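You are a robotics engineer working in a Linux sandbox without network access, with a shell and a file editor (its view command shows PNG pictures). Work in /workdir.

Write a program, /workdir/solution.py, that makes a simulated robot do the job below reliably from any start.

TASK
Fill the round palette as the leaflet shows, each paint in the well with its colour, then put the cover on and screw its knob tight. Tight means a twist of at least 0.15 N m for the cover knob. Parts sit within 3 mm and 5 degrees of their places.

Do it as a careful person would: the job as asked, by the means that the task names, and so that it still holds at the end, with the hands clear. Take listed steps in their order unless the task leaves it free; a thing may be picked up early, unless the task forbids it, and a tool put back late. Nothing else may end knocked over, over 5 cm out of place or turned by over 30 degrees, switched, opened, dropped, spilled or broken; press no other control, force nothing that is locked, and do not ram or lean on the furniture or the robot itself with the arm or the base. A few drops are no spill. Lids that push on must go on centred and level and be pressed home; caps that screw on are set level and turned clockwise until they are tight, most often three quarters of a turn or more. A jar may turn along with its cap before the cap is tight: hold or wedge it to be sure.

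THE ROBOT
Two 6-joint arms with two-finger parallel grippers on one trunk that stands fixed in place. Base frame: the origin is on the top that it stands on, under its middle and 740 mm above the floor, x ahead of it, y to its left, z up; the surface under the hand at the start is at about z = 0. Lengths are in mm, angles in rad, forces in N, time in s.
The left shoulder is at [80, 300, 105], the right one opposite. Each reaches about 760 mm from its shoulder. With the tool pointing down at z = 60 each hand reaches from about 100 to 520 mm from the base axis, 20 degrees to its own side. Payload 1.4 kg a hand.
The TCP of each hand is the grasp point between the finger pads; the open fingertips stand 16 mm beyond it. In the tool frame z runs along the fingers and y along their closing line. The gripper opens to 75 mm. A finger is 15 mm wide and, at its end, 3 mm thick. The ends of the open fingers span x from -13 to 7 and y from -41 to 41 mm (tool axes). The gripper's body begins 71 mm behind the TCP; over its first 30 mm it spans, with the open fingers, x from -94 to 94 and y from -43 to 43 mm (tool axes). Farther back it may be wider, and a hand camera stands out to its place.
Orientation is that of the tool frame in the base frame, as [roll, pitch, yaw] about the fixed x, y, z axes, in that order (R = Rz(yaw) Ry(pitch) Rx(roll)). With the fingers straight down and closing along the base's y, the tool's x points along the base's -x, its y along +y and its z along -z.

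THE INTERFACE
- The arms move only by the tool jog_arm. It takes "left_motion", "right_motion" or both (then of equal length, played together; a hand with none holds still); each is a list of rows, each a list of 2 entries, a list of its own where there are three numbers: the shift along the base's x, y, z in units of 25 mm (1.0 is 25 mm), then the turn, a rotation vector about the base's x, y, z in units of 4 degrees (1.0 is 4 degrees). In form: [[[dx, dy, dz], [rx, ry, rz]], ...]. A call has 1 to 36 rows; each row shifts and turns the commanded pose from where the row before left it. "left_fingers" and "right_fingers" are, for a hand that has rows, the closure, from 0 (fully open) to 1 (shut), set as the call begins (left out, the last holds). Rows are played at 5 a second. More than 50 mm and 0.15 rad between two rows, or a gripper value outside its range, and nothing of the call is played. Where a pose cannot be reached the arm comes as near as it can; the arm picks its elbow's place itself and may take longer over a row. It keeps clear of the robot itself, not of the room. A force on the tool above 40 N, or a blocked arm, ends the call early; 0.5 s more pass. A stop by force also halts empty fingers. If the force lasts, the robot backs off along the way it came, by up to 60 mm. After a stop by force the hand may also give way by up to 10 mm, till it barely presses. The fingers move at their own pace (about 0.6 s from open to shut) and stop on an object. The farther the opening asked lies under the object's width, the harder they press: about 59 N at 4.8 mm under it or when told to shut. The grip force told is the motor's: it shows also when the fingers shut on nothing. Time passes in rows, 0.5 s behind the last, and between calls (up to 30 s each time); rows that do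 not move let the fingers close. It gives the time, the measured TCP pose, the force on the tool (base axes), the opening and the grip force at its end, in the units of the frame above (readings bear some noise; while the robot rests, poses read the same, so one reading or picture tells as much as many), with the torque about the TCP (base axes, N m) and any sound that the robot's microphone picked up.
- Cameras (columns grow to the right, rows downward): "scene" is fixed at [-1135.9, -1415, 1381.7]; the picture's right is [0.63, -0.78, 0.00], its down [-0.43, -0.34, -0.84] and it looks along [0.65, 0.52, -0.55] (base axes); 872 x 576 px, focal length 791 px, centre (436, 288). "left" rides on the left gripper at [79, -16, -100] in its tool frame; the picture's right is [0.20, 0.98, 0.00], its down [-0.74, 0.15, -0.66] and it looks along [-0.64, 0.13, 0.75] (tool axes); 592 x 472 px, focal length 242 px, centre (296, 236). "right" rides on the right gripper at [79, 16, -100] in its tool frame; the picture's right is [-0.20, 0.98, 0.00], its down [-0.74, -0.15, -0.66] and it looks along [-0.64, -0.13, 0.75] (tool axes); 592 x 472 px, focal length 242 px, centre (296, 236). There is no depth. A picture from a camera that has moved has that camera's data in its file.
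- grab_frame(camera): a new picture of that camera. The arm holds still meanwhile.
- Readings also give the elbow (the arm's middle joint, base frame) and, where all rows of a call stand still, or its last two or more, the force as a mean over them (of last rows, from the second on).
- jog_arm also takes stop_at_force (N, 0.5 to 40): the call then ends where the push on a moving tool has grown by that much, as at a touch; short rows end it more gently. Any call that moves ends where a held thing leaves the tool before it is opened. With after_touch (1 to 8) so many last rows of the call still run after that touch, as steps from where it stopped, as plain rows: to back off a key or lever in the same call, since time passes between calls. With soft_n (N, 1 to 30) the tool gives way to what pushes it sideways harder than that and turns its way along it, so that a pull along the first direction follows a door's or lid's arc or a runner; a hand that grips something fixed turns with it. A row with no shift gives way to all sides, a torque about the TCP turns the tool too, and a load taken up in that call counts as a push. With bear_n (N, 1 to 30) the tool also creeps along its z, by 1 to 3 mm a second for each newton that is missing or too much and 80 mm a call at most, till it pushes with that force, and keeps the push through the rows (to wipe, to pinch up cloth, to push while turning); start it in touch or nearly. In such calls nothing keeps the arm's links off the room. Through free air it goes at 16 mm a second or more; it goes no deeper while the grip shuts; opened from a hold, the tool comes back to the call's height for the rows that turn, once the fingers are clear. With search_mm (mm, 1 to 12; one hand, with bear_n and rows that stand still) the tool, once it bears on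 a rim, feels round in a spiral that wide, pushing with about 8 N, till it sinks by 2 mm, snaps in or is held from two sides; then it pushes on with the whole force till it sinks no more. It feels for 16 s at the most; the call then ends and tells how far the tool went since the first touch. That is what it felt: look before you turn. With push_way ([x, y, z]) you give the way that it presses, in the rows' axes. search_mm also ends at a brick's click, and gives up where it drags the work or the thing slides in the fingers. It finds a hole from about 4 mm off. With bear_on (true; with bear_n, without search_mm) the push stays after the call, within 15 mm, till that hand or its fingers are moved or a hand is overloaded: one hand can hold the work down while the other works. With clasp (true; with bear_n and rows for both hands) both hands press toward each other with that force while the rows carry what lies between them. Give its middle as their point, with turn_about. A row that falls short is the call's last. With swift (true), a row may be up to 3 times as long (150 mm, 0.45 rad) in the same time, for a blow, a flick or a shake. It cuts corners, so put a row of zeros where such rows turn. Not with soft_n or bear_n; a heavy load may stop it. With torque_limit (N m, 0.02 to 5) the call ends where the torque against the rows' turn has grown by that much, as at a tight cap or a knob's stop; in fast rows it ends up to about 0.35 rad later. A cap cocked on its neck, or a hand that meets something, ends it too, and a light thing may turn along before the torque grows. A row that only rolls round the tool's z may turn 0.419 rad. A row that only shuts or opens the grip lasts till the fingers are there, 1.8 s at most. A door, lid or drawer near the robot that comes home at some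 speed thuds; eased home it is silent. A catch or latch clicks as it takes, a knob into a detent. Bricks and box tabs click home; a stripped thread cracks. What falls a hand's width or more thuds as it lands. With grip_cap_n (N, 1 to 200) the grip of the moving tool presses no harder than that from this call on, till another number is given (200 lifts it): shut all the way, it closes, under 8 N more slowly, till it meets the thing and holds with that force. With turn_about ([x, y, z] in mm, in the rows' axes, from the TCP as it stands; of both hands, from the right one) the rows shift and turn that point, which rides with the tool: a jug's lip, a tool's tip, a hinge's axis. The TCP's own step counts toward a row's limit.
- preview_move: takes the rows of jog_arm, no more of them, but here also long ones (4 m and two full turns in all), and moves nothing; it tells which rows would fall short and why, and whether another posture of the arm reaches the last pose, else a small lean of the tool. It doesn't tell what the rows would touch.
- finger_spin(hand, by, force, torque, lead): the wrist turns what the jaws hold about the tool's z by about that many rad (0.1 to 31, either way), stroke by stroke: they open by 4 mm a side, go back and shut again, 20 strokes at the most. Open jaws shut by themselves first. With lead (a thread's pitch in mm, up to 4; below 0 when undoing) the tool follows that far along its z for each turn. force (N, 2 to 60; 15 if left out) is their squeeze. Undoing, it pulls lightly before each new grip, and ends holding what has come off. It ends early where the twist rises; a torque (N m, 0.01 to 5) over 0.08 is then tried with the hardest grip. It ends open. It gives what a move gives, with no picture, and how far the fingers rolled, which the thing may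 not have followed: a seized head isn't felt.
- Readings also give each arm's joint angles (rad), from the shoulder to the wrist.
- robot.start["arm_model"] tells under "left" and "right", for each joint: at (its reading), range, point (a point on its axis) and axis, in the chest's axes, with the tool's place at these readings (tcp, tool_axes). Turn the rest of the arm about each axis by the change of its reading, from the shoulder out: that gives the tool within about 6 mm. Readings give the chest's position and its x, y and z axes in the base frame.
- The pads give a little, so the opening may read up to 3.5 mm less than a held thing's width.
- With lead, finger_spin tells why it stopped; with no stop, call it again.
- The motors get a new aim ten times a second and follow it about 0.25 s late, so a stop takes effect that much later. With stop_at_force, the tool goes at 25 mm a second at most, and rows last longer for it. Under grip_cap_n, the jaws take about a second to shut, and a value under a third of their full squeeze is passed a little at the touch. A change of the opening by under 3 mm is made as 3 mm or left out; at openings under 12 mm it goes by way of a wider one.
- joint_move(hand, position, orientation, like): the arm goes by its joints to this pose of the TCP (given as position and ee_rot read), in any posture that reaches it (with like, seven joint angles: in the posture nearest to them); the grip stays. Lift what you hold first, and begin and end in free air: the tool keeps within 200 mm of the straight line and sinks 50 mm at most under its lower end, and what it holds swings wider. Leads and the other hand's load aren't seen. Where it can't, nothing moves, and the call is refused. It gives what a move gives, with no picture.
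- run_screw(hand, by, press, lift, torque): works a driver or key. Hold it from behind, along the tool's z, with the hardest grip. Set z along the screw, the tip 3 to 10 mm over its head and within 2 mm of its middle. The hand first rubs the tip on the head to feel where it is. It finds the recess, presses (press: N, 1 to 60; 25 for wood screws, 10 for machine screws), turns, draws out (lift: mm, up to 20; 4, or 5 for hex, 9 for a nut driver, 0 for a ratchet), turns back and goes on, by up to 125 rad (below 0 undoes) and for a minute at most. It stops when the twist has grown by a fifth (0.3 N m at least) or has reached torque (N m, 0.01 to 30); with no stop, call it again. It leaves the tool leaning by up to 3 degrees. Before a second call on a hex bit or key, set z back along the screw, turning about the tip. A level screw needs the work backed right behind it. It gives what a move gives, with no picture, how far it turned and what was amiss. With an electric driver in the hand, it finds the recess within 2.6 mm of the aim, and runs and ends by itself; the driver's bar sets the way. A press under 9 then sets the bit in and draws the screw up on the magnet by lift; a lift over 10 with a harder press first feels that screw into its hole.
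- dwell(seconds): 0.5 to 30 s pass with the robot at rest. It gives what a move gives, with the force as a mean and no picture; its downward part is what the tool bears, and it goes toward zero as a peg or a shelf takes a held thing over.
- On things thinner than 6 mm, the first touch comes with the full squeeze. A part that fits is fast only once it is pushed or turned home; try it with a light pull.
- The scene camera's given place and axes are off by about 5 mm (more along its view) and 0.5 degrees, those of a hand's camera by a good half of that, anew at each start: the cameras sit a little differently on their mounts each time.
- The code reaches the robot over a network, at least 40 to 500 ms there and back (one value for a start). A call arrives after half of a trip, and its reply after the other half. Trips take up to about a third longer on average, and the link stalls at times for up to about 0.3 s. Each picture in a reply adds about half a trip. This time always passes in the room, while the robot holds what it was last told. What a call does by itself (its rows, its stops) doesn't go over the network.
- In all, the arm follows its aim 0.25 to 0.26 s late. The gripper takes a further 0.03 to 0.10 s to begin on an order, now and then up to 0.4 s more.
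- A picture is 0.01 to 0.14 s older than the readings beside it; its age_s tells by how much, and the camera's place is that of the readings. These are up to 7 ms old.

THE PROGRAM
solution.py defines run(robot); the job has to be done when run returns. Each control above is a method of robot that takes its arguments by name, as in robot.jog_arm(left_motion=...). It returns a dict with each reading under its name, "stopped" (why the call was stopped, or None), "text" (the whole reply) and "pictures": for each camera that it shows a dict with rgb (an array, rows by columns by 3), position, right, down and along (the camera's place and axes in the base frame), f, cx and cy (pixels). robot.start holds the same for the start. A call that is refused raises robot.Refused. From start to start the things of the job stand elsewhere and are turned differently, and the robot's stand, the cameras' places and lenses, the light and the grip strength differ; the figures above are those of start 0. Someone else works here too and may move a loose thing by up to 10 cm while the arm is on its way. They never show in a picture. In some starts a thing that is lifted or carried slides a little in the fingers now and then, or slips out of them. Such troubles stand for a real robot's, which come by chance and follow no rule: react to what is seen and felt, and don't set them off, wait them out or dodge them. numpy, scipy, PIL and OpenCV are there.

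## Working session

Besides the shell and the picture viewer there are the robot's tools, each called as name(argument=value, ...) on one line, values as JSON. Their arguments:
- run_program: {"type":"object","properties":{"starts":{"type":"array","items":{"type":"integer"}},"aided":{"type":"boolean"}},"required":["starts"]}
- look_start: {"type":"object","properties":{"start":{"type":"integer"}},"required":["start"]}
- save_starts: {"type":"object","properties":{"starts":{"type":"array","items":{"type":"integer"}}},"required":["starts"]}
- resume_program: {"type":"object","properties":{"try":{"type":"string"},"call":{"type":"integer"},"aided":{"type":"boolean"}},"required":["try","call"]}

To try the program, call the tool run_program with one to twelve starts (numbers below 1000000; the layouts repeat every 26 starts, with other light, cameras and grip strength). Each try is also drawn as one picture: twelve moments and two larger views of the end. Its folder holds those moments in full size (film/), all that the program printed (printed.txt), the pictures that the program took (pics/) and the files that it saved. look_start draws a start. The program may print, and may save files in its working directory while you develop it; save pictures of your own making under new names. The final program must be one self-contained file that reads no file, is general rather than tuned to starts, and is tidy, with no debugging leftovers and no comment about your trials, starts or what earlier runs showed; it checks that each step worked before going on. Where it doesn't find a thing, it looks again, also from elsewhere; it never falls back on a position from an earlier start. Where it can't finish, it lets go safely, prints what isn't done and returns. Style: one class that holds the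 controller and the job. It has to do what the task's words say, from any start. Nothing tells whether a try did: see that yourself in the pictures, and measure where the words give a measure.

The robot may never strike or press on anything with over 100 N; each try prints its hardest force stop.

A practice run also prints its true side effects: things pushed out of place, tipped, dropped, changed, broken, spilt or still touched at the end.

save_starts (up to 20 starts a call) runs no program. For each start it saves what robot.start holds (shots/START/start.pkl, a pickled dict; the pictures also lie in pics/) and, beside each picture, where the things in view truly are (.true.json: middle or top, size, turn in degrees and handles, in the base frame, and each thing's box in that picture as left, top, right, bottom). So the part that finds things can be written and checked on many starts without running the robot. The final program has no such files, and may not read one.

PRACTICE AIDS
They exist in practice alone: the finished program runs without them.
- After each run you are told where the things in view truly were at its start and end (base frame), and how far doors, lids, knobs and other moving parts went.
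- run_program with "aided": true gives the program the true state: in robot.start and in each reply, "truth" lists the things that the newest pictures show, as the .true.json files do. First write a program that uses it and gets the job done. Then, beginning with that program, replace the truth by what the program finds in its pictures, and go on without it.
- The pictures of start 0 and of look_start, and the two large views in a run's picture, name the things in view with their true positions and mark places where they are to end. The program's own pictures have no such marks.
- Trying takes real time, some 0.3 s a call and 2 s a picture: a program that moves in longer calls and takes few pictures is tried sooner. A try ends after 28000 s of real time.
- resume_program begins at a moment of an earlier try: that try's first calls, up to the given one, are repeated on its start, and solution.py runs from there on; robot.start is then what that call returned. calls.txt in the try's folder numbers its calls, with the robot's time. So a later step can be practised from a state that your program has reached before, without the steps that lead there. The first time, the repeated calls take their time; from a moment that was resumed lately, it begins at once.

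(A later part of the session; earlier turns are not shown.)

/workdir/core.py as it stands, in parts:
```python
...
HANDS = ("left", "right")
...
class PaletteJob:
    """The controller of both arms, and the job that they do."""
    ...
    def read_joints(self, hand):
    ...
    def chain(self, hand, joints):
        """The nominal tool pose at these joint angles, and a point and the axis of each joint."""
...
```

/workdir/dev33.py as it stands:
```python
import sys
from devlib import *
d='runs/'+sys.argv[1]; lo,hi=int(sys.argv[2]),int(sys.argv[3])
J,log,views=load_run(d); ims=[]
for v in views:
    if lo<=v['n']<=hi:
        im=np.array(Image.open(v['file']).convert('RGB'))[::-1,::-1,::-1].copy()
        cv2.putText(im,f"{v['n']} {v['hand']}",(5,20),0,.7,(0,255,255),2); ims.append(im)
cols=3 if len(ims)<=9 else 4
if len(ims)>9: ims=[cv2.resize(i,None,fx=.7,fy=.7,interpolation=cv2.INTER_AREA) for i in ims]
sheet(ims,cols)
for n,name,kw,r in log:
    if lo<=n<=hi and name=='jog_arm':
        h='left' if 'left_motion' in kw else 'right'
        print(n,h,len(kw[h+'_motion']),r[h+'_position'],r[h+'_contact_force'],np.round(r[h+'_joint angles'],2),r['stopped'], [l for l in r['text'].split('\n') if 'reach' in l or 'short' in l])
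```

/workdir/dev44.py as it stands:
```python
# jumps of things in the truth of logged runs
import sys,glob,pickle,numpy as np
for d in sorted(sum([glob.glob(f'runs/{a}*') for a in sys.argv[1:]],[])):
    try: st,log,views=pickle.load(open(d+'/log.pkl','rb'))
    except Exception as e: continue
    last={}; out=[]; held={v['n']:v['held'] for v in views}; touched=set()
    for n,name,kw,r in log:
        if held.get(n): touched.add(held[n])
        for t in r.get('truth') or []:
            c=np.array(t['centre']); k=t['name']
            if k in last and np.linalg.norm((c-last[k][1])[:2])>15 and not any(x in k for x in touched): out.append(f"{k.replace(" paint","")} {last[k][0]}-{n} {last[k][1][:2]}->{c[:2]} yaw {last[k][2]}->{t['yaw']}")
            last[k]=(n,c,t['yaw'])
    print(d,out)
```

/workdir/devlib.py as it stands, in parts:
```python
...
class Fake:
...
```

View /workdir/tmp/b.png

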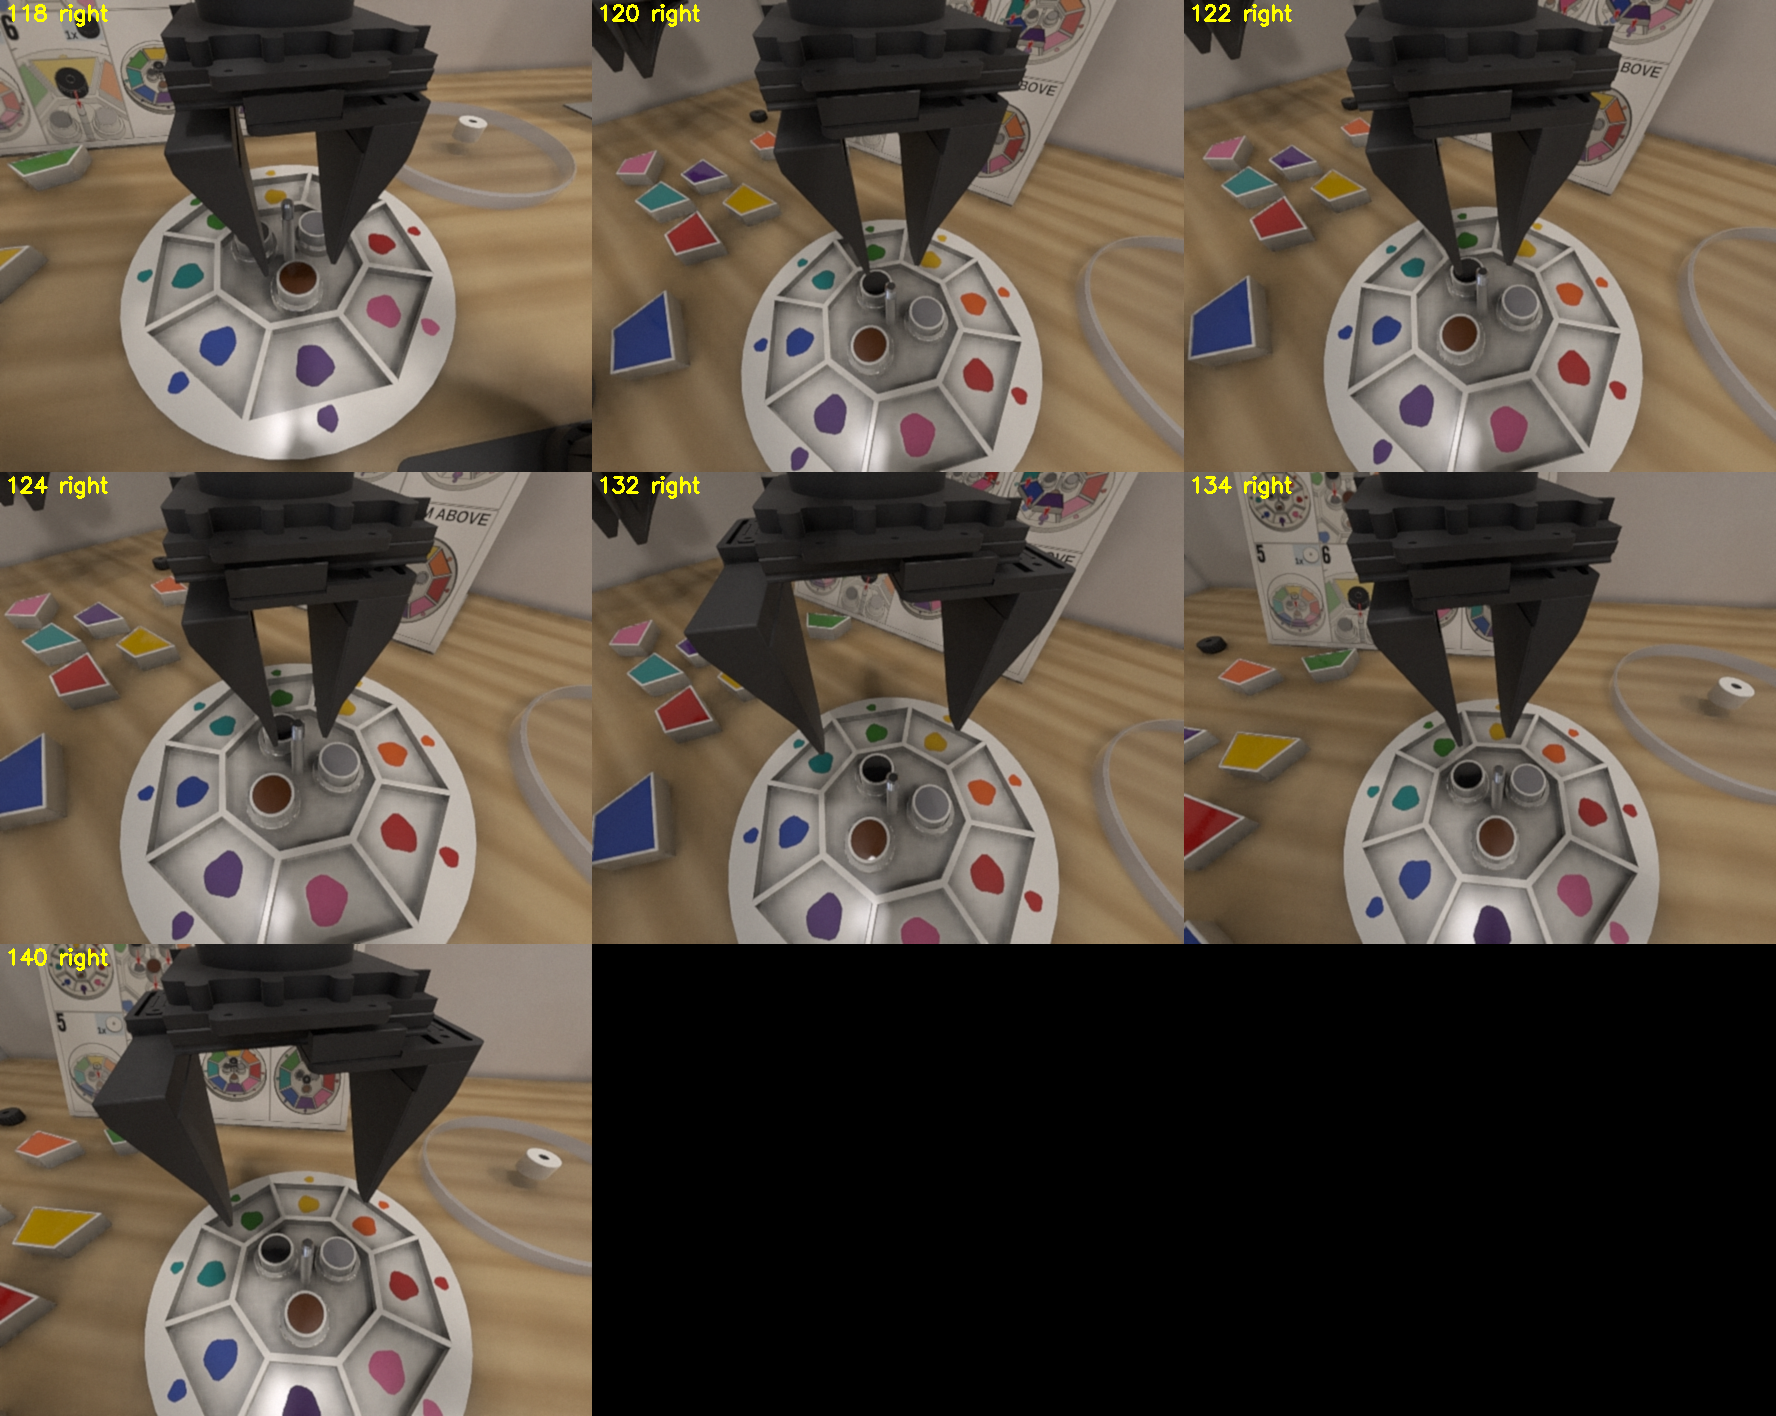

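```bash
cd /workdir && python3 dev33.py 023_start47 322 352 | cut -c1-230; cp tmp/a.png tmp/b.png; grep -E '^\[(32[2-9]|3[34][0-9]) ' runs/023_start47/notes.txt | cut -c1-190; python3 - <<'E'
import pickle,numpy as np
st,log,views=pickle.load(open('/workdir/runs/023_start47/log.pkl','rb'))
for n,name,kw,r in log:
    if 322<=n<=348:
        print(n,name,[(t['centre'],t['yaw'],t['tilt']) for t in r.get('truth') or [] if t['name']=='palette cover'],r.get('right_grip_width'),r.get('right_gripper_force'),r.get('right_moment'))
E
```

```text
323 right 18 [418.0, -516.6, 86.4] [-5.3, 3.8, -2.4] [-0.54  0.66  0.    1.08  1.29  1.58 -0.  ] None []
325 right 11 [409.5, -527.6, 58.4] [3.9, -2.8, 0.9] [-0.57  0.7   0.    1.13  1.23  1.59 -0.02] None []
327 right 15 [410.5, -527.7, 38.1] [1.2, -1.0, 0.5] [-0.56  0.7   0.    1.21  1.14  1.59 -0.02] None []
329 right 3 [410.4, -527.6, 38.2] [0.8, -1.0, 0.9] [-0.56  0.7   0.    1.21  1.14  1.59 -0.02] None []
330 right 3 [409.8, -527.6, 65.3] [-1.6, 0.8, -0.7] [-0.56  0.7   0.    1.12  1.25  1.59 -0.02] stopped in row 3 (right hand): the held thing left the tool; the commanded pose is now the measured one []
332 right 3 [410.4, -527.7, 64.5] [0.8, -2.9, 1.1] [-0.56  0.7   0.    1.12  1.25  1.59 -0.02] None []
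333 right 4 [410.5, -527.8, 112.0] [-6.1, 4.0, -2.6] [-0.57  0.7   0.    0.91  1.43  1.59 -0.02] None []
334 right 3 [412.5, -528.4, 112.0] [-3.6, 1.7, -1.6] [-0.56  0.71  0.    0.91  1.42  1.59 -0.02] None []
336 right 4 [410.3, -527.4, 81.6] [0.4, -0.8, 0.9] [-0.61  0.66  0.    1.11  1.27  1.6   0.38] None []
338 right 11 [407.6, -529.6, 56.5] [-3.0, 1.8, -1.7] [-0.61  0.68  0.    1.18  1.21  1.6   0.39] None []
340 right 15 [409.1, -528.7, 37.4] [-3.1, 2.1, -0.9] [-0.61  0.68  0.    1.24  1.13  1.6   0.39] None []
342 right 3 [409.6, -528.9, 37.6] [-1.1, 1.2, 0.8] [-0.61  0.68  0.    1.24  1.13  1.6   0.39] None []
343 right 3 [409.0, -528.3, 61.2] [-3.2, 0.7, -3.3] [-0.61  0.68  0.    1.16  1.23  1.6   0.39] None []
345 right 17 [370.2, -225.3, 149.0] [14.4, -6.3, 10.9] [ 0.35 -0.04  0.    1.79  0.97  1.77 -0.02] None []
347 right 13 [365.4, -203.3, 127.4] [11.8, -2.3, 5.9] [ 0.39 -0.04  0.    1.88  0.88  1.73  0.01] None []
349 right 4 [362.6, -205.4, 135.1] [6.4, -2.7, -2.6] [ 0.39 -0.04  0.    1.84  0.93  1.74  0.02] None []
351 right 5 [338.5, -203.4, 145.3] [15.3, -3.2, 20.1] [ 0.4  -0.08  0.    1.83  1.03  1.7   0.04] None []
[322 t=649] seated purple True q 0.97 [-0.01  0.02 -0.    0.42  0.15 -1.12] ([210.0, -207.0, 22.0], 173.0, 0)
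[322 t=649] checkpoint cover
[322 t=649] plan cover right [ 0.  0. 38.] yaw -30.0 lean 0.0 at [ 392.05 -515.89    0.  ] yaw -3.7 lean 0.0 0.0s lw 60 room 25
[325 t=658] settle rot [0.2  0.32 0.09] pos [ 1.55  0.49 -0.31]
[327 t=662] settle rot [ 0.23  0.19 -0.08] pos [-0.14  0.77 -1.4 ]
[330 t=666] !! play right stopped in row 3 (right hand): the held thing left the tool; the commanded pose is now the measured one [409.8, -527.6, 65.3] 0.0
[330 t=666] !! recover cover ([413.0, -516.0, 18.0], -76.0, 0)
[335 t=673] !! recovered [ 385.83 -525.56    0.  ] yaw 0.5 lean 0.0 ([413.0, -516.0, 18.0], -76.0, 0)
[335 t=673] plan cover right [ 0.  0. 38.] yaw -60.0 lean 0.0 at [ 385.83 -525.56    0.  ] yaw 0.5 lean 0.0 0.0s lw 60 room 25
[338 t=679] settle rot [0.16 0.47 0.03] pos [-2.02  0.75 -1.72]
[340 t=683] settle rot [ 0.17  0.18 -0.15] pos [-0.87  0.61 -0.59]
[344 t=687] load cover True rot [ 0.12 -0.29  0.  ] pos [-0.23 -0.15 -0.  ] q 0.86 w 28.8  ([413.0, -516.0, 41.0], -76.0, 0)
[346 t=691] !! load cover True rot [-0.06  0.37  0.  ] pos [ 1.   -0.1   3.59] q 0.79 w 28.6 SLID ([381.0, -240.0, 122.0], 4.0, 22)
[347 t=695] settle rot [ -1.97 -21.64   1.31] pos [87.27 -6.36 19.57]
[347 t=695] !! recover cover ([379.0, -217.0, 100.0], 6.0, 28)
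322 grab_frame [([412.0, -515.0, 18.0], -79.0, 0)] None None None
323 jog_arm [([412.0, -515.0, 18.0], -79.0, 0)] 46.6 0.0 [-0.05, -0.01, 0.02]
324 grab_frame [([412.0, -515.0, 18.0], -79.0, 0)] None None None
325 jog_arm [([412.0, -515.0, 18.0], -79.0, 0)] 46.6 0.1 [0.01, 0.06, 0.0]
326 grab_frame [([412.0, -515.0, 18.0], -79.0, 0)] None None None
327 jog_arm [([412.0, -515.0, 18.0], -79.0, 0)] 46.6 0.0 [0.0, 0.03, 0.0]
328 grab_frame [([412.0, -515.0, 18.0], -79.0, 0)] None None None
329 jog_arm [([412.0, -514.0, 19.0], -79.0, 0)] 28.6 53.9 [-0.08, 0.1, 0.01]
330 jog_arm [([413.0, -516.0, 18.0], -76.0, 0)] 0.0 41.4 [-0.03, -0.02, -0.02]
331 dwell [([413.0, -516.0, 18.0], -76.0, 0)] 0.0 41.2 [0.03, -0.01, -0.01]
332 jog_arm [([413.0, -516.0, 18.0], -76.0, 0)] 12.1 0.1 [0.01, 0.04, 0.0]
333 jog_arm [([413.0, -516.0, 18.0], -76.0, 0)] 12.1 0.1 [-0.03, -0.07, -0.02]
334 jog_arm [([413.0, -516.0, 18.0], -76.0, 0)] 75.1 0.1 [-0.04, -0.08, -0.03]
335 grab_frame [([413.0, -516.0, 18.0], -76.0, 0)] None None None
336 jog_arm [([413.0, -516.0, 18.0], -76.0, 0)] 47.0 0.1 [0.06, -0.02, 0.06]
337 grab_frame [([413.0, -516.0, 18.0], -76.0, 0)] None None None
338 jog_arm [([413.0, -516.0, 18.0], -76.0, 0)] 47.0 0.1 [-0.04, 0.0, 0.01]
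339 grab_frame [([413.0, -516.0, 18.0], -76.0, 0)] None None None
340 jog_arm [([413.0, -516.0, 18.0], -76.0, 0)] 47.0 0.2 [-0.02, -0.07, -0.05]
341 grab_frame [([413.0, -516.0, 18.0], -76.0, 0)] None None None
342 jog_arm [([413.0, -516.0, 18.0], -76.0, 0)] 28.8 54.2 [0.04, -0.05, 0.06]
343 jog_arm [([413.0, -516.0, 41.0], -76.0, 0)] 28.8 53.5 [0.02, -0.05, 0.02]
344 grab_frame [([413.0, -516.0, 41.0], -76.0, 0)] None None None
345 jog_arm [([381.0, -241.0, 122.0], 4.0, 22)] 28.6 52.3 [-0.2, 0.16, 0.29]
346 grab_frame [([381.0, -240.0, 122.0], 4.0, 22)] None None None
347 jog_arm [([379.0, -217.0, 100.0], 6.0, 28)] 28.4 52.1 [-0.39, -0.28, 0.21]
348 dwell [([379.0, -217.0, 100.0], 6.0, 28)] 28.4 52.5 [-0.37, -0.28, 0.21]
```

View /workdir/tmp/b.png

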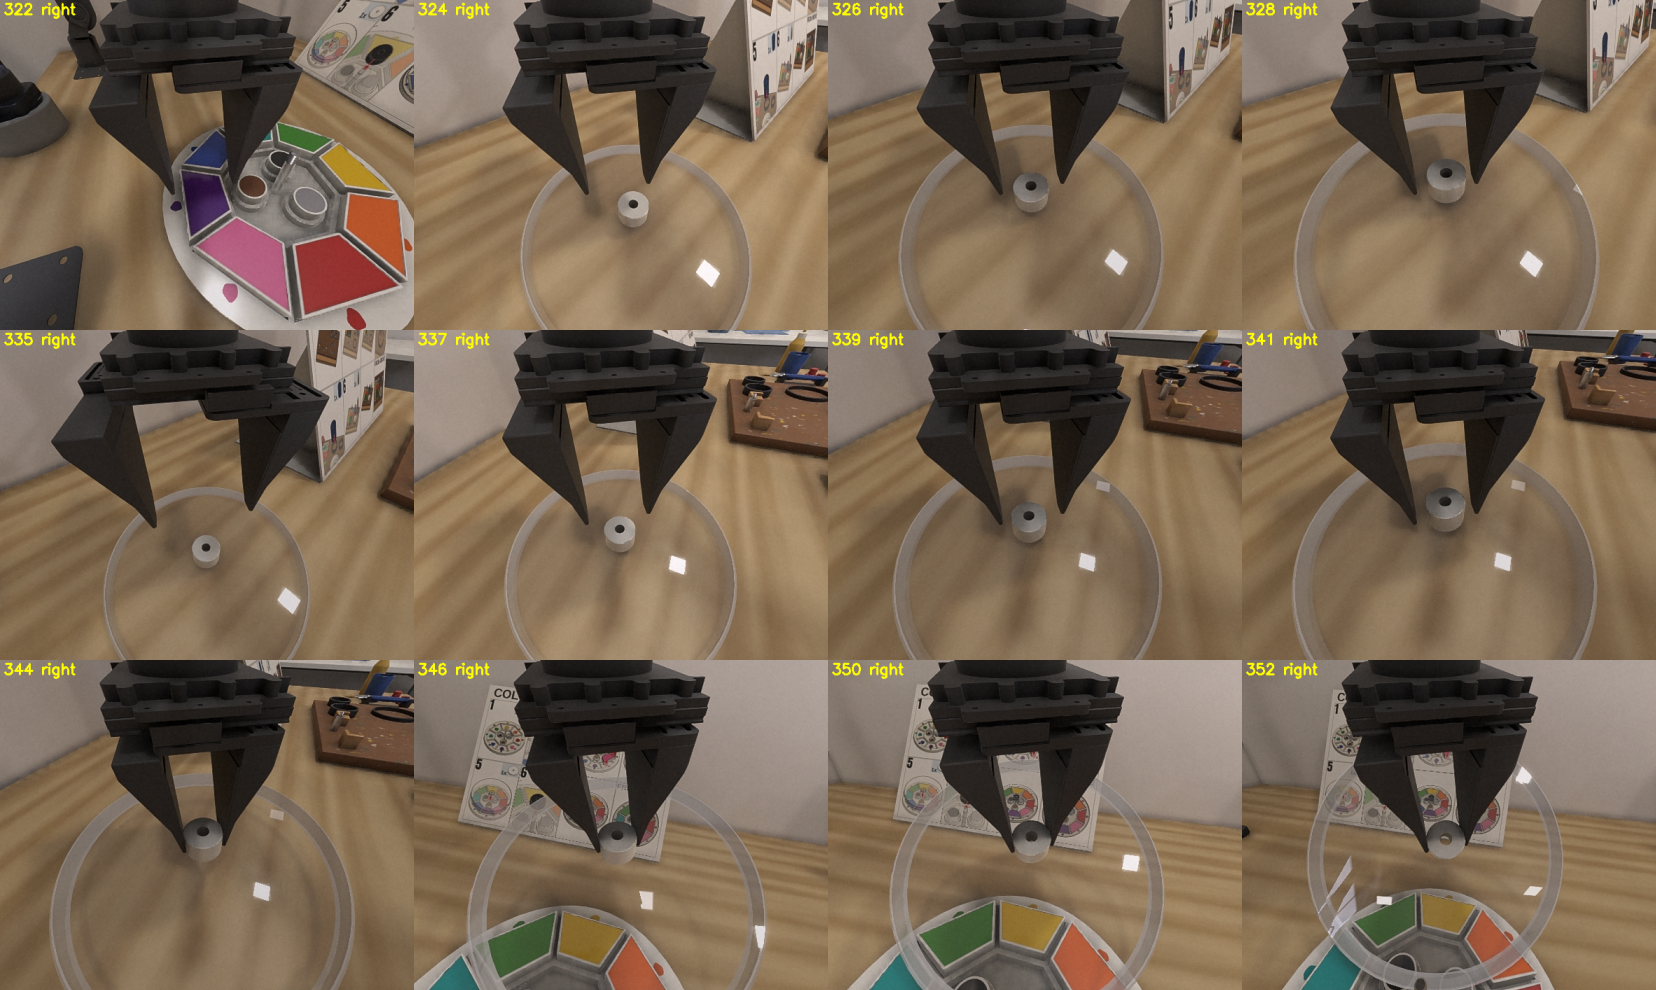

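```bash
cd /workdir && grep -E '!!|plan|survey|hindrance' runs/023_start38/notes.txt | grep -A14 -m1 'plan green' | cut -c1-210;  grep -E '!!|plan|survey|hindrance' runs/023_start44/notes.txt | grep -A8 -m1 'plan knob' | cut -c1-210; for s in 34 49 44 45 46 48 50 51 38 42; do echo "== $s $(grep -c gauge runs/023_start$s/notes.txt) gauges: $(grep gauge runs/023_start$s/notes.txt | awk '{print $5}' | tr '\n' ' ')"; grep '!!' runs/023_start$s/notes.txt | grep -vE 'gauge|takes twist True' | cut -c1-170 | head -8; done; python3 dev44.py 023 | cut -c1-200
```

```text
[175 t=390] plan green right [ 0.   0.  25.5] yaw 90.0 lean 0.0 at [458.95 -49.16   0.  ] yaw 10.3 lean 0.0 0.0s lw 60 room 20
[178 t=398] !! recover green ([468.0, -39.0, 10.0], 12.0, 0)
[182 t=406] !! play right the right arm fell short [457.8, -25.6, 117.9] 74.6
[182 t=406] !! recover green ([468.0, -39.0, 10.0], 12.0, 0)
[187 t=412] !! recovered [459.46 -49.95   0.  ] yaw 10.3 lean 0.0 ([468.0, -39.0, 10.0], 12.0, 0)
[187 t=412] plan green right [ 0.   0.  25.5] yaw -90.0 lean 0.0 at [459.46 -49.95   0.  ] yaw 10.3 lean 0.0 0.1s lw 60 room 20
[190 t=424] !! recover green ([468.0, -39.0, 10.0], 12.0, 0)
[195 t=431] !! recovered [459.42 -49.65   0.  ] yaw 10.4 lean 0.0 ([468.0, -39.0, 10.0], 12.0, 0)
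[195 t=431] plan green left [ 0.   6.1 21.2] yaw -90.0 lean 24.0 at [459.42 -49.65   0.  ] yaw 10.4 lean 0.0 1.7s lw 60 room 15
[210 t=466] plan green right [ 0.   0.  25.5] yaw 90.0 lean 0.0 at [180.  20.   0.] yaw 30.0 lean 0.0 0.0s lw 60 room 20
[214 t=479] !! recover green ([185.0, 22.0, 10.0], 32.0, 0)
[219 t=487] !! recovered [178.24  20.02   0.  ] yaw 30.0 lean 0.0 ([185.0, 22.0, 10.0], 32.0, 0)
[219 t=487] plan green left [ 0.   0.  25.5] yaw -90.0 lean 0.0 at [178.24  20.02   0.  ] yaw 30.0 lean 0.0 2.6s lw 60 room 20
[234 t=520] plan green right [ 0.   0.  25.5] yaw 90.0 lean 0.0 at [180.  20.   0.] yaw 30.0 lean 0.0 0.0s lw 60 room 20
[254 t=565] plan teal left [ 0.   0.  25.5] yaw -90.0 lean 0.0 at [295.98 169.4    0.  ] yaw -7.1 lean 0.0 1.4s lw 56 room 20
[376 t=682] plan knob left [ 0.  0. 20.] yaw 45.0 lean 0.0 at [505.58 138.38   0.  ] yaw 1.4 lean 0.0 0.4s lw 60 room 15
[379 t=688] !! recover knob ([519.0, 137.0, 9.0], -92.0, 0)
[384 t=696] !! recovered [517.83 137.48   0.  ] yaw 17.8 lean 0.0 ([519.0, 137.0, 9.0], -92.0, 0)
[384 t=696] plan knob left [ 0.  0. 20.] yaw -120.0 lean 0.0 at [517.83 137.48   0.  ] yaw 17.8 lean 0.0 0.4s lw 60 room 15
[402 t=729] plan knob right [ 0.  0. 20.] yaw 15.0 lean 0.0 at [180.  20.   0.] yaw 60.0 lean 0.0 0.1s lw 60 room 15
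[419 t=760] !! gauge knob rot [ 0.01 -0.07 -0.  ] pos [ 0.82  0.15 -1.1 ] ([329.0, -143.0, 79.0], -97.0, 1)
[489 t=977] !! takes twist False friction 0.07500000000000001 read 0.17
[497 t=993] !! takes twist True friction 0.07500000000000001 read 0.46
== 34 4 gauges: brown brown purple knob 
[305 t=567] !! load green True rot [-0.03  0.12 -0.08] pos [-0.53 -0.1  -2.79] q 0.98 w 37.8 SLID ([172.0, 123.0, 37.0], 32.0, 0)
== 49 2 gauges: green knob 
[357 t=667] !! load knob True rot [-0.83 -1.96  0.24] pos [ 0.17  0.24 -0.6 ] q 0.74 w 30.4 SLID ([243.0, -15.0, 35.0], -68.0, 3)
== 44 3 gauges: black pink knob 
[232 t=407] !! load green True rot [ 0.58  1.23 -0.22] pos [7.09 0.34 5.07] q 0.98 w 37.8 SLID ([475.0, 35.0, 43.0], 28.0, 0)
[379 t=688] !! recover knob ([519.0, 137.0, 9.0], -92.0, 0)
[384 t=696] !! recovered [517.83 137.48   0.  ] yaw 17.8 lean 0.0 ([519.0, 137.0, 9.0], -92.0, 0)
[489 t=977] !! takes twist False friction 0.07500000000000001 read 0.17
== 45 1 gauges: knob 
== 46 2 gauges: pink knob 
== 48 2 gauges: purple knob 
== 50 2 gauges: black knob 
[268 t=581] !! load blue True rot [-0.79 -1.86 -0.12] pos [-0.16  0.49  5.76] q 1.00 w 37.6 SLID ([190.0, -5.0, 39.0], 45.0, 1)
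== 51 1 gauges: knob 
[311 t=529] !! load cover True rot [-0.07 -0.58 -0.  ] pos [-0.08  0.05  3.95] q 0.71 w 28.9 SLID ([382.0, -190.0, 93.0], -40.0, 1)
== 38 2 gauges: pink knob 
[178 t=398] !! recover green ([468.0, -39.0, 10.0], 12.0, 0)
[182 t=406] !! play right the right arm fell short [457.8, -25.6, 117.9] 74.6
[182 t=406] !! recover green ([468.0, -39.0, 10.0], 12.0, 0)
[187 t=412] !! recovered [459.46 -49.95   0.  ] yaw 10.3 lean 0.0 ([468.0, -39.0, 10.0], 12.0, 0)
[190 t=424] !! recover green ([468.0, -39.0, 10.0], 12.0, 0)
[195 t=431] !! recovered [459.42 -49.65   0.  ] yaw 10.4 lean 0.0 ([468.0, -39.0, 10.0], 12.0, 0)
[214 t=479] !! recover green ([185.0, 22.0, 10.0], 32.0, 0)
[219 t=487] !! recovered [178.24  20.02   0.  ] yaw 30.0 lean 0.0 ([185.0, 22.0, 10.0], 32.0, 0)
== 42 3 gauges: purple knob knob 
runs/023_start31 ['round palette 1-2 [ 260. -113.]->[ 215. -166.] yaw -87.0->-87.0']
runs/023_start34 ['grey pot 44-45 [  76. -100.]->[  47. -105.] yaw -112.0->-113.0', 'grey pot 45-46 [  47. -105.]->[  14. -110.] yaw -113.0->-114.0', 'grey pot 46-47 [  14. -110.]->[ -14. -115.] yaw -
runs/023_start38 []
runs/023_start42 ['blue pan 260-261 [258. -29.]->[209. -17.] yaw -3.0->-2.0']
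runs/023_start44 []
runs/023_start45 []
runs/023_start46 ['round palette 1-2 [ 324. -202.]->[ 259. -219.] yaw -83.0->-83.0']
runs/023_start47 ['round palette 1-2 [ 364. -207.]->[ 283. -216.] yaw -97.0->-97.0']
runs/023_start48 []
runs/023_start49 []
runs/023_start50 ['round palette 1-2 [ 388. -202.]->[ 332. -178.] yaw -97.0->-97.0']
runs/023_start51 ['black pot 11-12 [ 204. -338.]->[ 210. -369.] yaw -73.0->-74.0', 'black pot 13-14 [ 213. -383.]->[ 221. -423.] yaw -75.0->-76.0']
```

```bash
cd /workdir && grep -E '^\[(17[0-9]|18[0-9]|19[0-5]|20[6-9]|21[0-9]) ' runs/023_start38/notes.txt | cut -c1-150; python3 - <<'E'
import pickle,numpy as np
np.set_printoptions(suppress=True,precision=2,linewidth=200)
st,log,views=pickle.load(open('/workdir/runs/023_start38/log.pkl','rb'))
for n,name,kw,r in log:
    if name=='jog_arm' and (170<=n<=195 or 208<=n<=216):
        h='right' if 'right_motion' in kw else 'left'
        m=np.array(kw[h+'_motion'])
        print(n,h,len(m),r[h+'_position'],r[h+'_contact_force'],r[h+'_moment'],r['stopped'],np.array(r[h+'_joint angles']),[l[:200] for l in r['text'].split('\n') if 'reach' in l or 'short' in l])
E
```

```text
[170 t=380] settle rot [0.13 0.22 0.11] pos [-1.24  0.78 -0.3 ]
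[171 t=380] load yellow True rot [-0.03 -0.08 -0.01] pos [-0.01  0.01 -0.02] q 1.00 w 37.8  ([462.0, -220.0, 36.0], 1.0, 0)
[172 t=386] shaken to 8.8 z 11.0 [-2.9, -0.4, -0.4]
[175 t=390] seated yellow True q 1.00 [-0.   -0.01  0.   -0.14  0.64 -0.73] ([462.0, -220.0, 22.0], 1.0, 0)
[175 t=390] checkpoint green
[175 t=390] plan green right [ 0.   0.  25.5] yaw 90.0 lean 0.0 at [458.95 -49.16   0.  ] yaw 10.3 lean 0.0 0.0s lw 60 room 20
[178 t=398] settle rot [ 2.17 -2.81 -0.14] pos [13.16  9.86 -3.36]
[178 t=398] !! recover green ([468.0, -39.0, 10.0], 12.0, 0)
[182 t=406] !! play right the right arm fell short [457.8, -25.6, 117.9] 74.6
[182 t=406] !! recover green ([468.0, -39.0, 10.0], 12.0, 0)
[187 t=412] !! recovered [459.46 -49.95   0.  ] yaw 10.3 lean 0.0 ([468.0, -39.0, 10.0], 12.0, 0)
[187 t=412] plan green right [ 0.   0.  25.5] yaw -90.0 lean 0.0 at [459.46 -49.95   0.  ] yaw 10.3 lean 0.0 0.1s lw 60 room 20
[190 t=424] settle rot [-0.04  0.26 -0.01] pos [-22.89 -16.15   2.43]
[190 t=424] !! recover green ([468.0, -39.0, 10.0], 12.0, 0)
[195 t=431] !! recovered [459.42 -49.65   0.  ] yaw 10.4 lean 0.0 ([468.0, -39.0, 10.0], 12.0, 0)
[195 t=431] plan green left [ 0.   6.1 21.2] yaw -90.0 lean 24.0 at [459.42 -49.65   0.  ] yaw 10.4 lean 0.0 1.7s lw 60 room 15
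[207 t=459] load green True rot [-0.01 -0.04  0.5 ] pos [ 0.13  0.05 -0.  ] q 1.00 w 37.8  ([185.0, 22.0, 44.0], 31.0, 1)
[208 t=463] settle rot [ 0.16 -0.14 -0.17] pos [-0.79  0.13  0.89]
[210 t=466] plan green right [ 0.   0.  25.5] yaw 90.0 lean 0.0 at [180.  20.   0.] yaw 30.0 lean 0.0 0.0s lw 60 room 20
[214 t=479] settle rot [-0.71  0.47  0.09] pos [-8.75 -6.99  2.22]
[214 t=479] !! recover green ([185.0, 22.0, 10.0], 32.0, 0)
[219 t=487] !! recovered [178.24  20.02   0.  ] yaw 30.0 lean 0.0 ([185.0, 22.0, 10.0], 32.0, 0)
[219 t=487] plan green left [ 0.   0.  25.5] yaw -90.0 lean 0.0 at [178.24  20.02   0.  ] yaw 30.0 lean 0.0 2.6s lw 60 room 20
170 right 13 [462.3, -212.8, 55.0] [1.8, -0.5, -0.4] [-0.02, 0.05, 0.01] None [ 0.31  0.54  0.    1.41  1.13  1.56 -1.31] []
172 right 23 [462.7, -212.8, 40.0] [-2.9, -0.4, -0.4] [-0.06, -0.07, -0.03] None [ 0.31  0.55  0.    1.46  1.06  1.56 -1.3 ] []
173 right 3 [462.8, -211.7, 40.5] [0.5, -0.3, 1.1] [0.02, 0.01, 0.0] None [ 0.32  0.55  0.    1.46  1.06  1.57 -1.3 ] []
174 right 3 [461.7, -211.7, 62.9] [-1.3, -0.9, -1.9] [-0.01, -0.02, -0.01] None [ 0.32  0.54  0.    1.38  1.16  1.57 -1.3 ] []
176 right 10 [480.0, -18.7, 71.4] [-6.6, -6.5, -3.7] [0.16, -0.23, 0.01] None [ 0.67  0.98  0.    0.59  1.41  1.56 -1.14] []
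178 right 10 [480.4, -9.5, 53.2] [0.2, 1.7, -1.3] [0.12, -0.21, 0.0] None [ 0.68  1.03  0.    0.56  1.4   1.55 -1.13] []
180 right 3 [479.8, -8.8, 52.2] [2.8, 2.0, 0.0] [0.13, -0.15, -0.02] None [ 0.68  1.04  0.    0.56  1.4   1.55 -1.13] []
181 right 7 [456.1, -26.8, 119.3] [5.4, 3.3, 1.2] [0.19, -0.21, 0.02] None [ 0.68  0.83  0.    0.68  1.45  1.55 -1.09] []
182 right 3 [457.8, -25.6, 117.9] [1.4, 1.7, 1.7] [0.02, -0.01, 0.04] None [ 0.68  0.83  0.    0.69  1.44  1.55 -1.09] ["right hand out of reach, approached as far as the arm can: row 1 (row 1: the arm can't take that pose from this posture; short by 0.0 mm and 0.087 rad)"]
184 right 3 [457.7, -25.6, 117.8] [3.0, 1.9, 0.4] [0.05, 0.0, -0.01] None [ 0.68  0.83  0.    0.69  1.44  1.55 -1.09] []
185 right 1 [437.2, -42.7, 129.1] [5.6, 4.8, 2.4] [-0.04, 0.02, -0.02] None [ 0.68  0.7   0.    0.86  1.41  1.55 -1.09] []
186 right 3 [436.1, -42.4, 127.5] [2.5, 2.4, 0.8] [-0.01, 0.05, 0.03] None [ 0.68  0.7   0.    0.87  1.41  1.55 -1.09] []
188 right 25 [443.1, -41.4, 85.1] [0.7, 1.6, 2.6] [-0.01, 0.02, 0.0] None [0.5  0.62 0.   1.18 1.24 1.55 1.82] []
190 right 11 [443.7, -45.3, 54.8] [-1.5, -1.4, -0.7] [-0.02, -0.05, 0.0] None [0.48 0.65 0.   1.25 1.17 1.54 1.82] []
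192 right 3 [444.0, -45.2, 55.1] [-0.4, 0.0, -0.4] [-0.03, 0.01, 0.0] None [0.48 0.65 0.   1.25 1.17 1.54 1.82] []
193 right 6 [434.6, -52.2, 114.6] [-2.3, -1.4, -3.4] [0.01, -0.07, -0.03] None [0.48 0.6  0.   1.1  1.38 1.54 1.82] []
194 right 3 [434.5, -51.5, 115.2] [-0.4, 0.6, -0.4] [-0.02, -0.01, -0.01] None [0.48 0.6  0.   1.1  1.38 1.54 1.82] []
208 left 10 [180.2, 30.3, 21.3] [0.2, 0.5, -0.3] [0.03, 0.03, 0.0] None [ 1.14 -0.02  0.    2.28  0.48  1.58  0.12] []
209 left 3 [180.4, 30.4, 21.3] [-0.6, 0.0, -0.3] [0.01, 0.0, -0.03] None [ 1.14 -0.02  0.    2.28  0.48  1.58  0.12] []
210 left 3 [180.4, 30.2, 46.1] [-0.3, 1.1, -2.7] [-0.1, -0.03, -0.01] None [ 1.14 -0.06  0.    2.21  0.6   1.58  0.12] []
211 left 12 [253.6, 326.8, 121.8] [2.1, -1.0, -0.4] [0.01, -0.03, 0.04] None [-0.17 -0.11  0.    1.95  1.32  1.54  0.01] []
212 right 20 [165.1, 32.1, 67.0] [0.7, -2.2, 0.3] [-0.06, -0.01, -0.05] None [ 1.34  0.37  0.    1.61  1.11  1.53 -0.81] []
214 right 10 [161.4, 36.0, 52.4] [-0.2, 0.5, 0.0] [-0.03, 0.02, 0.05] None [ 1.35  0.38  0.    1.65  1.04  1.54 -0.8 ] []
216 right 3 [161.4, 35.9, 52.4] [0.3, 1.3, 0.0] [-0.04, 0.0, -0.01] None [ 1.35  0.38  0.    1.65  1.05  1.54 -0.8 ] []
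```

```bash
cd /workdir && cat > dev54.py <<'E'
from devlib import *
import glob,sys
for d in sorted(glob.glob('runs/023_*')):
    st,log,views=pickle.load(open(d+'/log.pkl','rb')); J=PaletteJob(Fake(st))
    for h in HANDS:
        rows=[]
        for n,name,kw,r in log:
            if name=='jog_arm' and h+'_motion' in kw:
                J.readings=r; q=J.read_joints(h); tool,p,ax=J.chain(h,q)
                F=np.array(r[h+'_contact_force']); M=np.array(r[h+'_moment'])
                tau=ax[3]@(M+np.cross((tool[:3,3]-p[3])/1000,F))
                rows.append((r[h+'_joint angles'][4],tau,n))
        rows=np.array(rows); top=rows[np.argsort(-rows[:,0])[:7]]
        v=views[-1]; err=v['state'][J.arms[h].states][3]
        print(d[5:],h[0],'off %.3f'%err,' '.join('%.2f:%.2f'%(a,b) for a,b,c in top))
E
python3 dev54.py; python3 -c "
import pickle; s=pickle.load(open('/workdir/shots/0/start.pkl','rb')); print(s['arm_model']['right']['range'])"
```

```text
023_start31 l off 0.040 1.31:-0.56 1.31:0.07 1.31:-0.14 1.29:-0.06 1.28:-0.15 1.28:0.04 1.27:0.38
023_start31 r off 0.012 1.40:-0.40 1.40:1.03 1.38:-0.37 1.36:0.39 1.32:-0.51 1.32:0.80 1.32:-0.36
023_start34 l off -0.049 1.45:0.20 1.43:0.13 1.41:0.29 1.38:0.24 1.38:0.20 1.37:0.23 1.37:-0.08
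023_start34 r off 0.013 1.44:1.62 1.44:-1.51 1.44:1.07 1.42:-0.26 1.42:1.54 1.42:1.39 1.42:1.81
023_start38 l off 0.002 1.35:0.07 1.35:-0.25 1.33:-0.41 1.32:-0.65 1.32:-0.34 1.32:-0.68 1.32:-0.50
023_start38 r off 0.049 1.45:-1.82 1.44:-0.58 1.44:-0.89 1.41:2.01 1.41:-1.79 1.41:-0.80 1.40:-1.03
023_start42 l off 0.045 1.43:1.61 1.43:1.92 1.42:0.22 1.40:-0.97 1.37:1.63 1.34:0.22 1.31:0.78
023_start42 r off 0.022 1.48:0.80 1.47:0.45 1.44:1.23 1.44:-0.28 1.40:-0.50 1.40:-0.53 1.38:1.07
023_start44 l off 0.069 1.39:0.34 1.39:-1.54 1.39:-1.74 1.37:1.49 1.36:1.62 1.36:1.56 1.36:0.89
023_start44 r off 0.044 1.44:0.55 1.43:-0.18 1.41:1.86 1.36:-0.20 1.35:-0.14 1.35:-0.12 1.33:-0.70
023_start45 l off -0.036 1.47:1.52 1.46:0.86 1.43:1.13 1.43:-0.60 1.42:0.12 1.39:0.05 1.38:0.40
023_start45 r off 0.024 1.49:1.47 1.48:-1.50 1.48:0.81 1.37:0.20 1.37:0.52 1.36:1.34 1.36:-0.91
023_start46 l off 0.002 1.52:1.60 1.49:1.91 1.45:1.58 1.41:-0.52 1.39:1.18 1.36:-0.06 1.34:-0.51
023_start46 r off -0.064 1.50:1.35 1.46:0.26 1.42:0.46 1.42:-0.98 1.41:-0.89 1.40:0.86 1.40:-0.06
023_start47 l off 0.002 1.44:-0.02 1.40:1.07 1.36:0.43 1.36:1.52 1.33:-1.28 1.33:0.21 1.32:0.33
023_start47 r off 0.065 1.49:2.07 1.43:1.65 1.42:0.84 1.36:0.99 1.33:1.25 1.29:0.87 1.29:1.51
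023_start48 l off 0.066 1.41:1.41 1.39:0.80 1.39:2.09 1.30:-0.87 1.28:0.48 1.28:0.81 1.28:-0.38
023_start48 r off 0.021 1.47:1.56 1.46:1.61 1.42:-1.45 1.40:-0.25 1.40:-0.51 1.39:-0.38 1.35:0.19
023_start49 l off -0.002 1.33:0.19 1.33:0.21 1.32:-0.56 1.32:-0.10 1.32:-0.58 1.32:-0.31 1.31:-0.70
023_start49 r off 0.046 1.46:1.35 1.46:1.06 1.41:-1.54 1.37:-0.63 1.37:-0.68 1.33:0.03 1.32:-0.77
023_start50 l off -0.065 1.51:1.72 1.49:0.63 1.47:-0.26 1.41:0.19 1.40:0.35 1.40:-0.14 1.39:-0.36
023_start50 r off -0.027 1.52:1.64 1.50:-0.43 1.49:0.78 1.49:0.57 1.45:1.40 1.45:-0.76 1.45:-0.01
023_start51 l off 0.022 1.44:1.92 1.39:0.47 1.37:1.06 1.36:-0.12 1.34:1.23 1.31:1.15 1.31:0.24
023_start51 r off -0.051 1.51:-0.35 1.50:1.43 1.46:0.43 1.44:0.66 1.44:0.94 1.44:-0.51 1.43:1.00
[[-2.58309, 3.01942], [-1.53589, 2.05949], [0.0, 0.0], [0.03491, 3.05433], [-1.53589, 1.53589], [0.03491, 3.10669], [-2.05949, 2.05949]]
```

```bash
cd /workdir && python3 dev33.py 023_start38 175 191 >/dev/null; python3 - <<'E'
import pickle,numpy as np
st,log,views=pickle.load(open('/workdir/runs/023_start38/log.pkl','rb'))
for n,name,kw,r in log:
    if n in (176,178,179,181): print(n,name,r['text'][:900],'\n')
E
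```

```text
176 jog_arm time: 393.6
left_position: [253.3, 327.6, 125.0]
left_ee_rot: [-3.105, -0.004, -2.97]
left_contact_force: [-0.4, 0.4, -0.1]
left_moment: [0.03, -0.03, -0.02]
left_grip_width: 55.0
left_gripper_force: 0.0
left_joint angles: [-0.173, -0.122, 0.0, 1.941, 1.326, 1.534, 0.0]
left_elbow: [48.1, 298.0, 367.0]
right_position: [480.0, -18.7, 71.4]
right_ee_rot: [-3.002, 0.079, -1.335]
right_contact_force: [-6.6, -6.5, -3.7]
right_moment: [0.16, -0.23, 0.01]
right_grip_width: 55.7
right_gripper_force: 0.1
right_joint angles: [0.665, 0.977, 0.0, 0.595, 1.408, 1.559, -1.136]
right_elbow: [248.1, -153.1, 253.0]
right joints allow a turn about the tool's z of: [0.0, -0.873]
chest position: [-0.1, 0.0, 105.0]
chest axes: [[1.0, 0.0, 0.0], [0.0, 1.0, 0.0], [0.0, 0.0, 1.0]] 

178 jog_arm time: 397.7
left_position: [253.2, 327.6, 125.0]
left_ee_rot: [-3.105, -0.004, -2.969]
left_contact_force: [0.8, 0.6, 0.3]
left_moment: [0.03, -0.03, -0.05]
left_grip_width: 55.0
left_gripper_force: 0.0
left_joint angles: [-0.173, -0.122, 0.0, 1.941, 1.326, 1.534, 0.0]
left_elbow: [48.1, 298.0, 367.0]
right_position: [480.4, -9.5, 53.2]
right_ee_rot: [-3.016, 0.079, -1.328]
right_contact_force: [0.2, 1.7, -1.3]
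right_moment: [0.12, -0.21, 0.0]
right_grip_width: 55.7
right_gripper_force: 0.0
right_joint angles: [0.677, 1.033, 0.0, 0.562, 1.4, 1.553, -1.131]
right_elbow: [251.7, -144.9, 239.9]
right joints allow a turn about the tool's z of: [0.175, -0.873]
chest position: [-0.1, 0.0, 105.0]
chest axes: [[1.0, 0.0, 0.0], [0.0, 1.0, 0.0], [0.0, 0.0, 1.0]] 

179 dwell time: 399.7
left_position: [253.2, 327.6, 125.0]
left_ee_rot: [-3.105, -0.004, -2.969]
left_contact_force: [-0.1, 0.3, 0.1]
left_mean force: [0.31, -0.11, -0.15]
left_moment: [0.01, -0.02, -0.01]
left_grip_width: 55.0
left_gripper_force: 0.1
left_joint angles: [-0.173, -0.122, 0.0, 1.941, 1.326, 1.534, 0.0]
left_elbow: [48.1, 298.0, 367.0]
right_position: [480.2, -8.8, 53.4]
right_ee_rot: [-3.016, 0.079, -1.326]
right_contact_force: [-0.7, -0.5, -1.1]
right_mean force: [-0.17, -0.12, -0.93]
right_moment: [0.17, -0.18, -0.03]
right_grip_width: 55.7
right_gripper_force: 0.1
right_joint angles: [0.679, 1.033, 0.0, 0.56, 1.4, 1.553, -1.131]
right_elbow: [251.7, -144.9, 239.9]
chest position: [-0.1, 0.0, 105.0]
chest axes: [[1.0, 0.0, 0.0], [0.0, 1.0, 0.0], [0.0, 0.0, 1.0]] 

181 jog_arm time: 403.8
left_position: [253.2, 327.6, 125.1]
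left_ee_rot: [-3.105, -0.004, -2.969]
left_contact_force: [0.1, 0.2, -0.5]
left_moment: [0.03, 0.0, 0.0]
left_grip_width: 55.0
left_gripper_force: 0.0
left_joint angles: [-0.173, -0.124, 0.0, 1.941, 1.326, 1.534, 0.0]
left_elbow: [48.1, 298.0, 367.0]
right_position: [456.1, -26.8, 119.3]
right_ee_rot: [-2.982, 0.101, -1.358]
right_contact_force: [5.4, 3.3, 1.2]
right_moment: [0.19, -0.21, 0.02]
right_grip_width: 67.8
right_gripper_force: 0.1
right_joint angles: [0.679, 0.826, 0.0, 0.681, 1.449, 1.553, -1.094]
right_elbow: [226.2, -166.1, 284.0]
right joints allow a turn about the tool's z of: [0.0, -0.873]
chest position: [-0.1, 0.0, 105.0]
chest axes: [[1.0, 0.0, 0.0], [0.0, 1.0, 0.0], [0.0, 0.0, 1.0]] 
```

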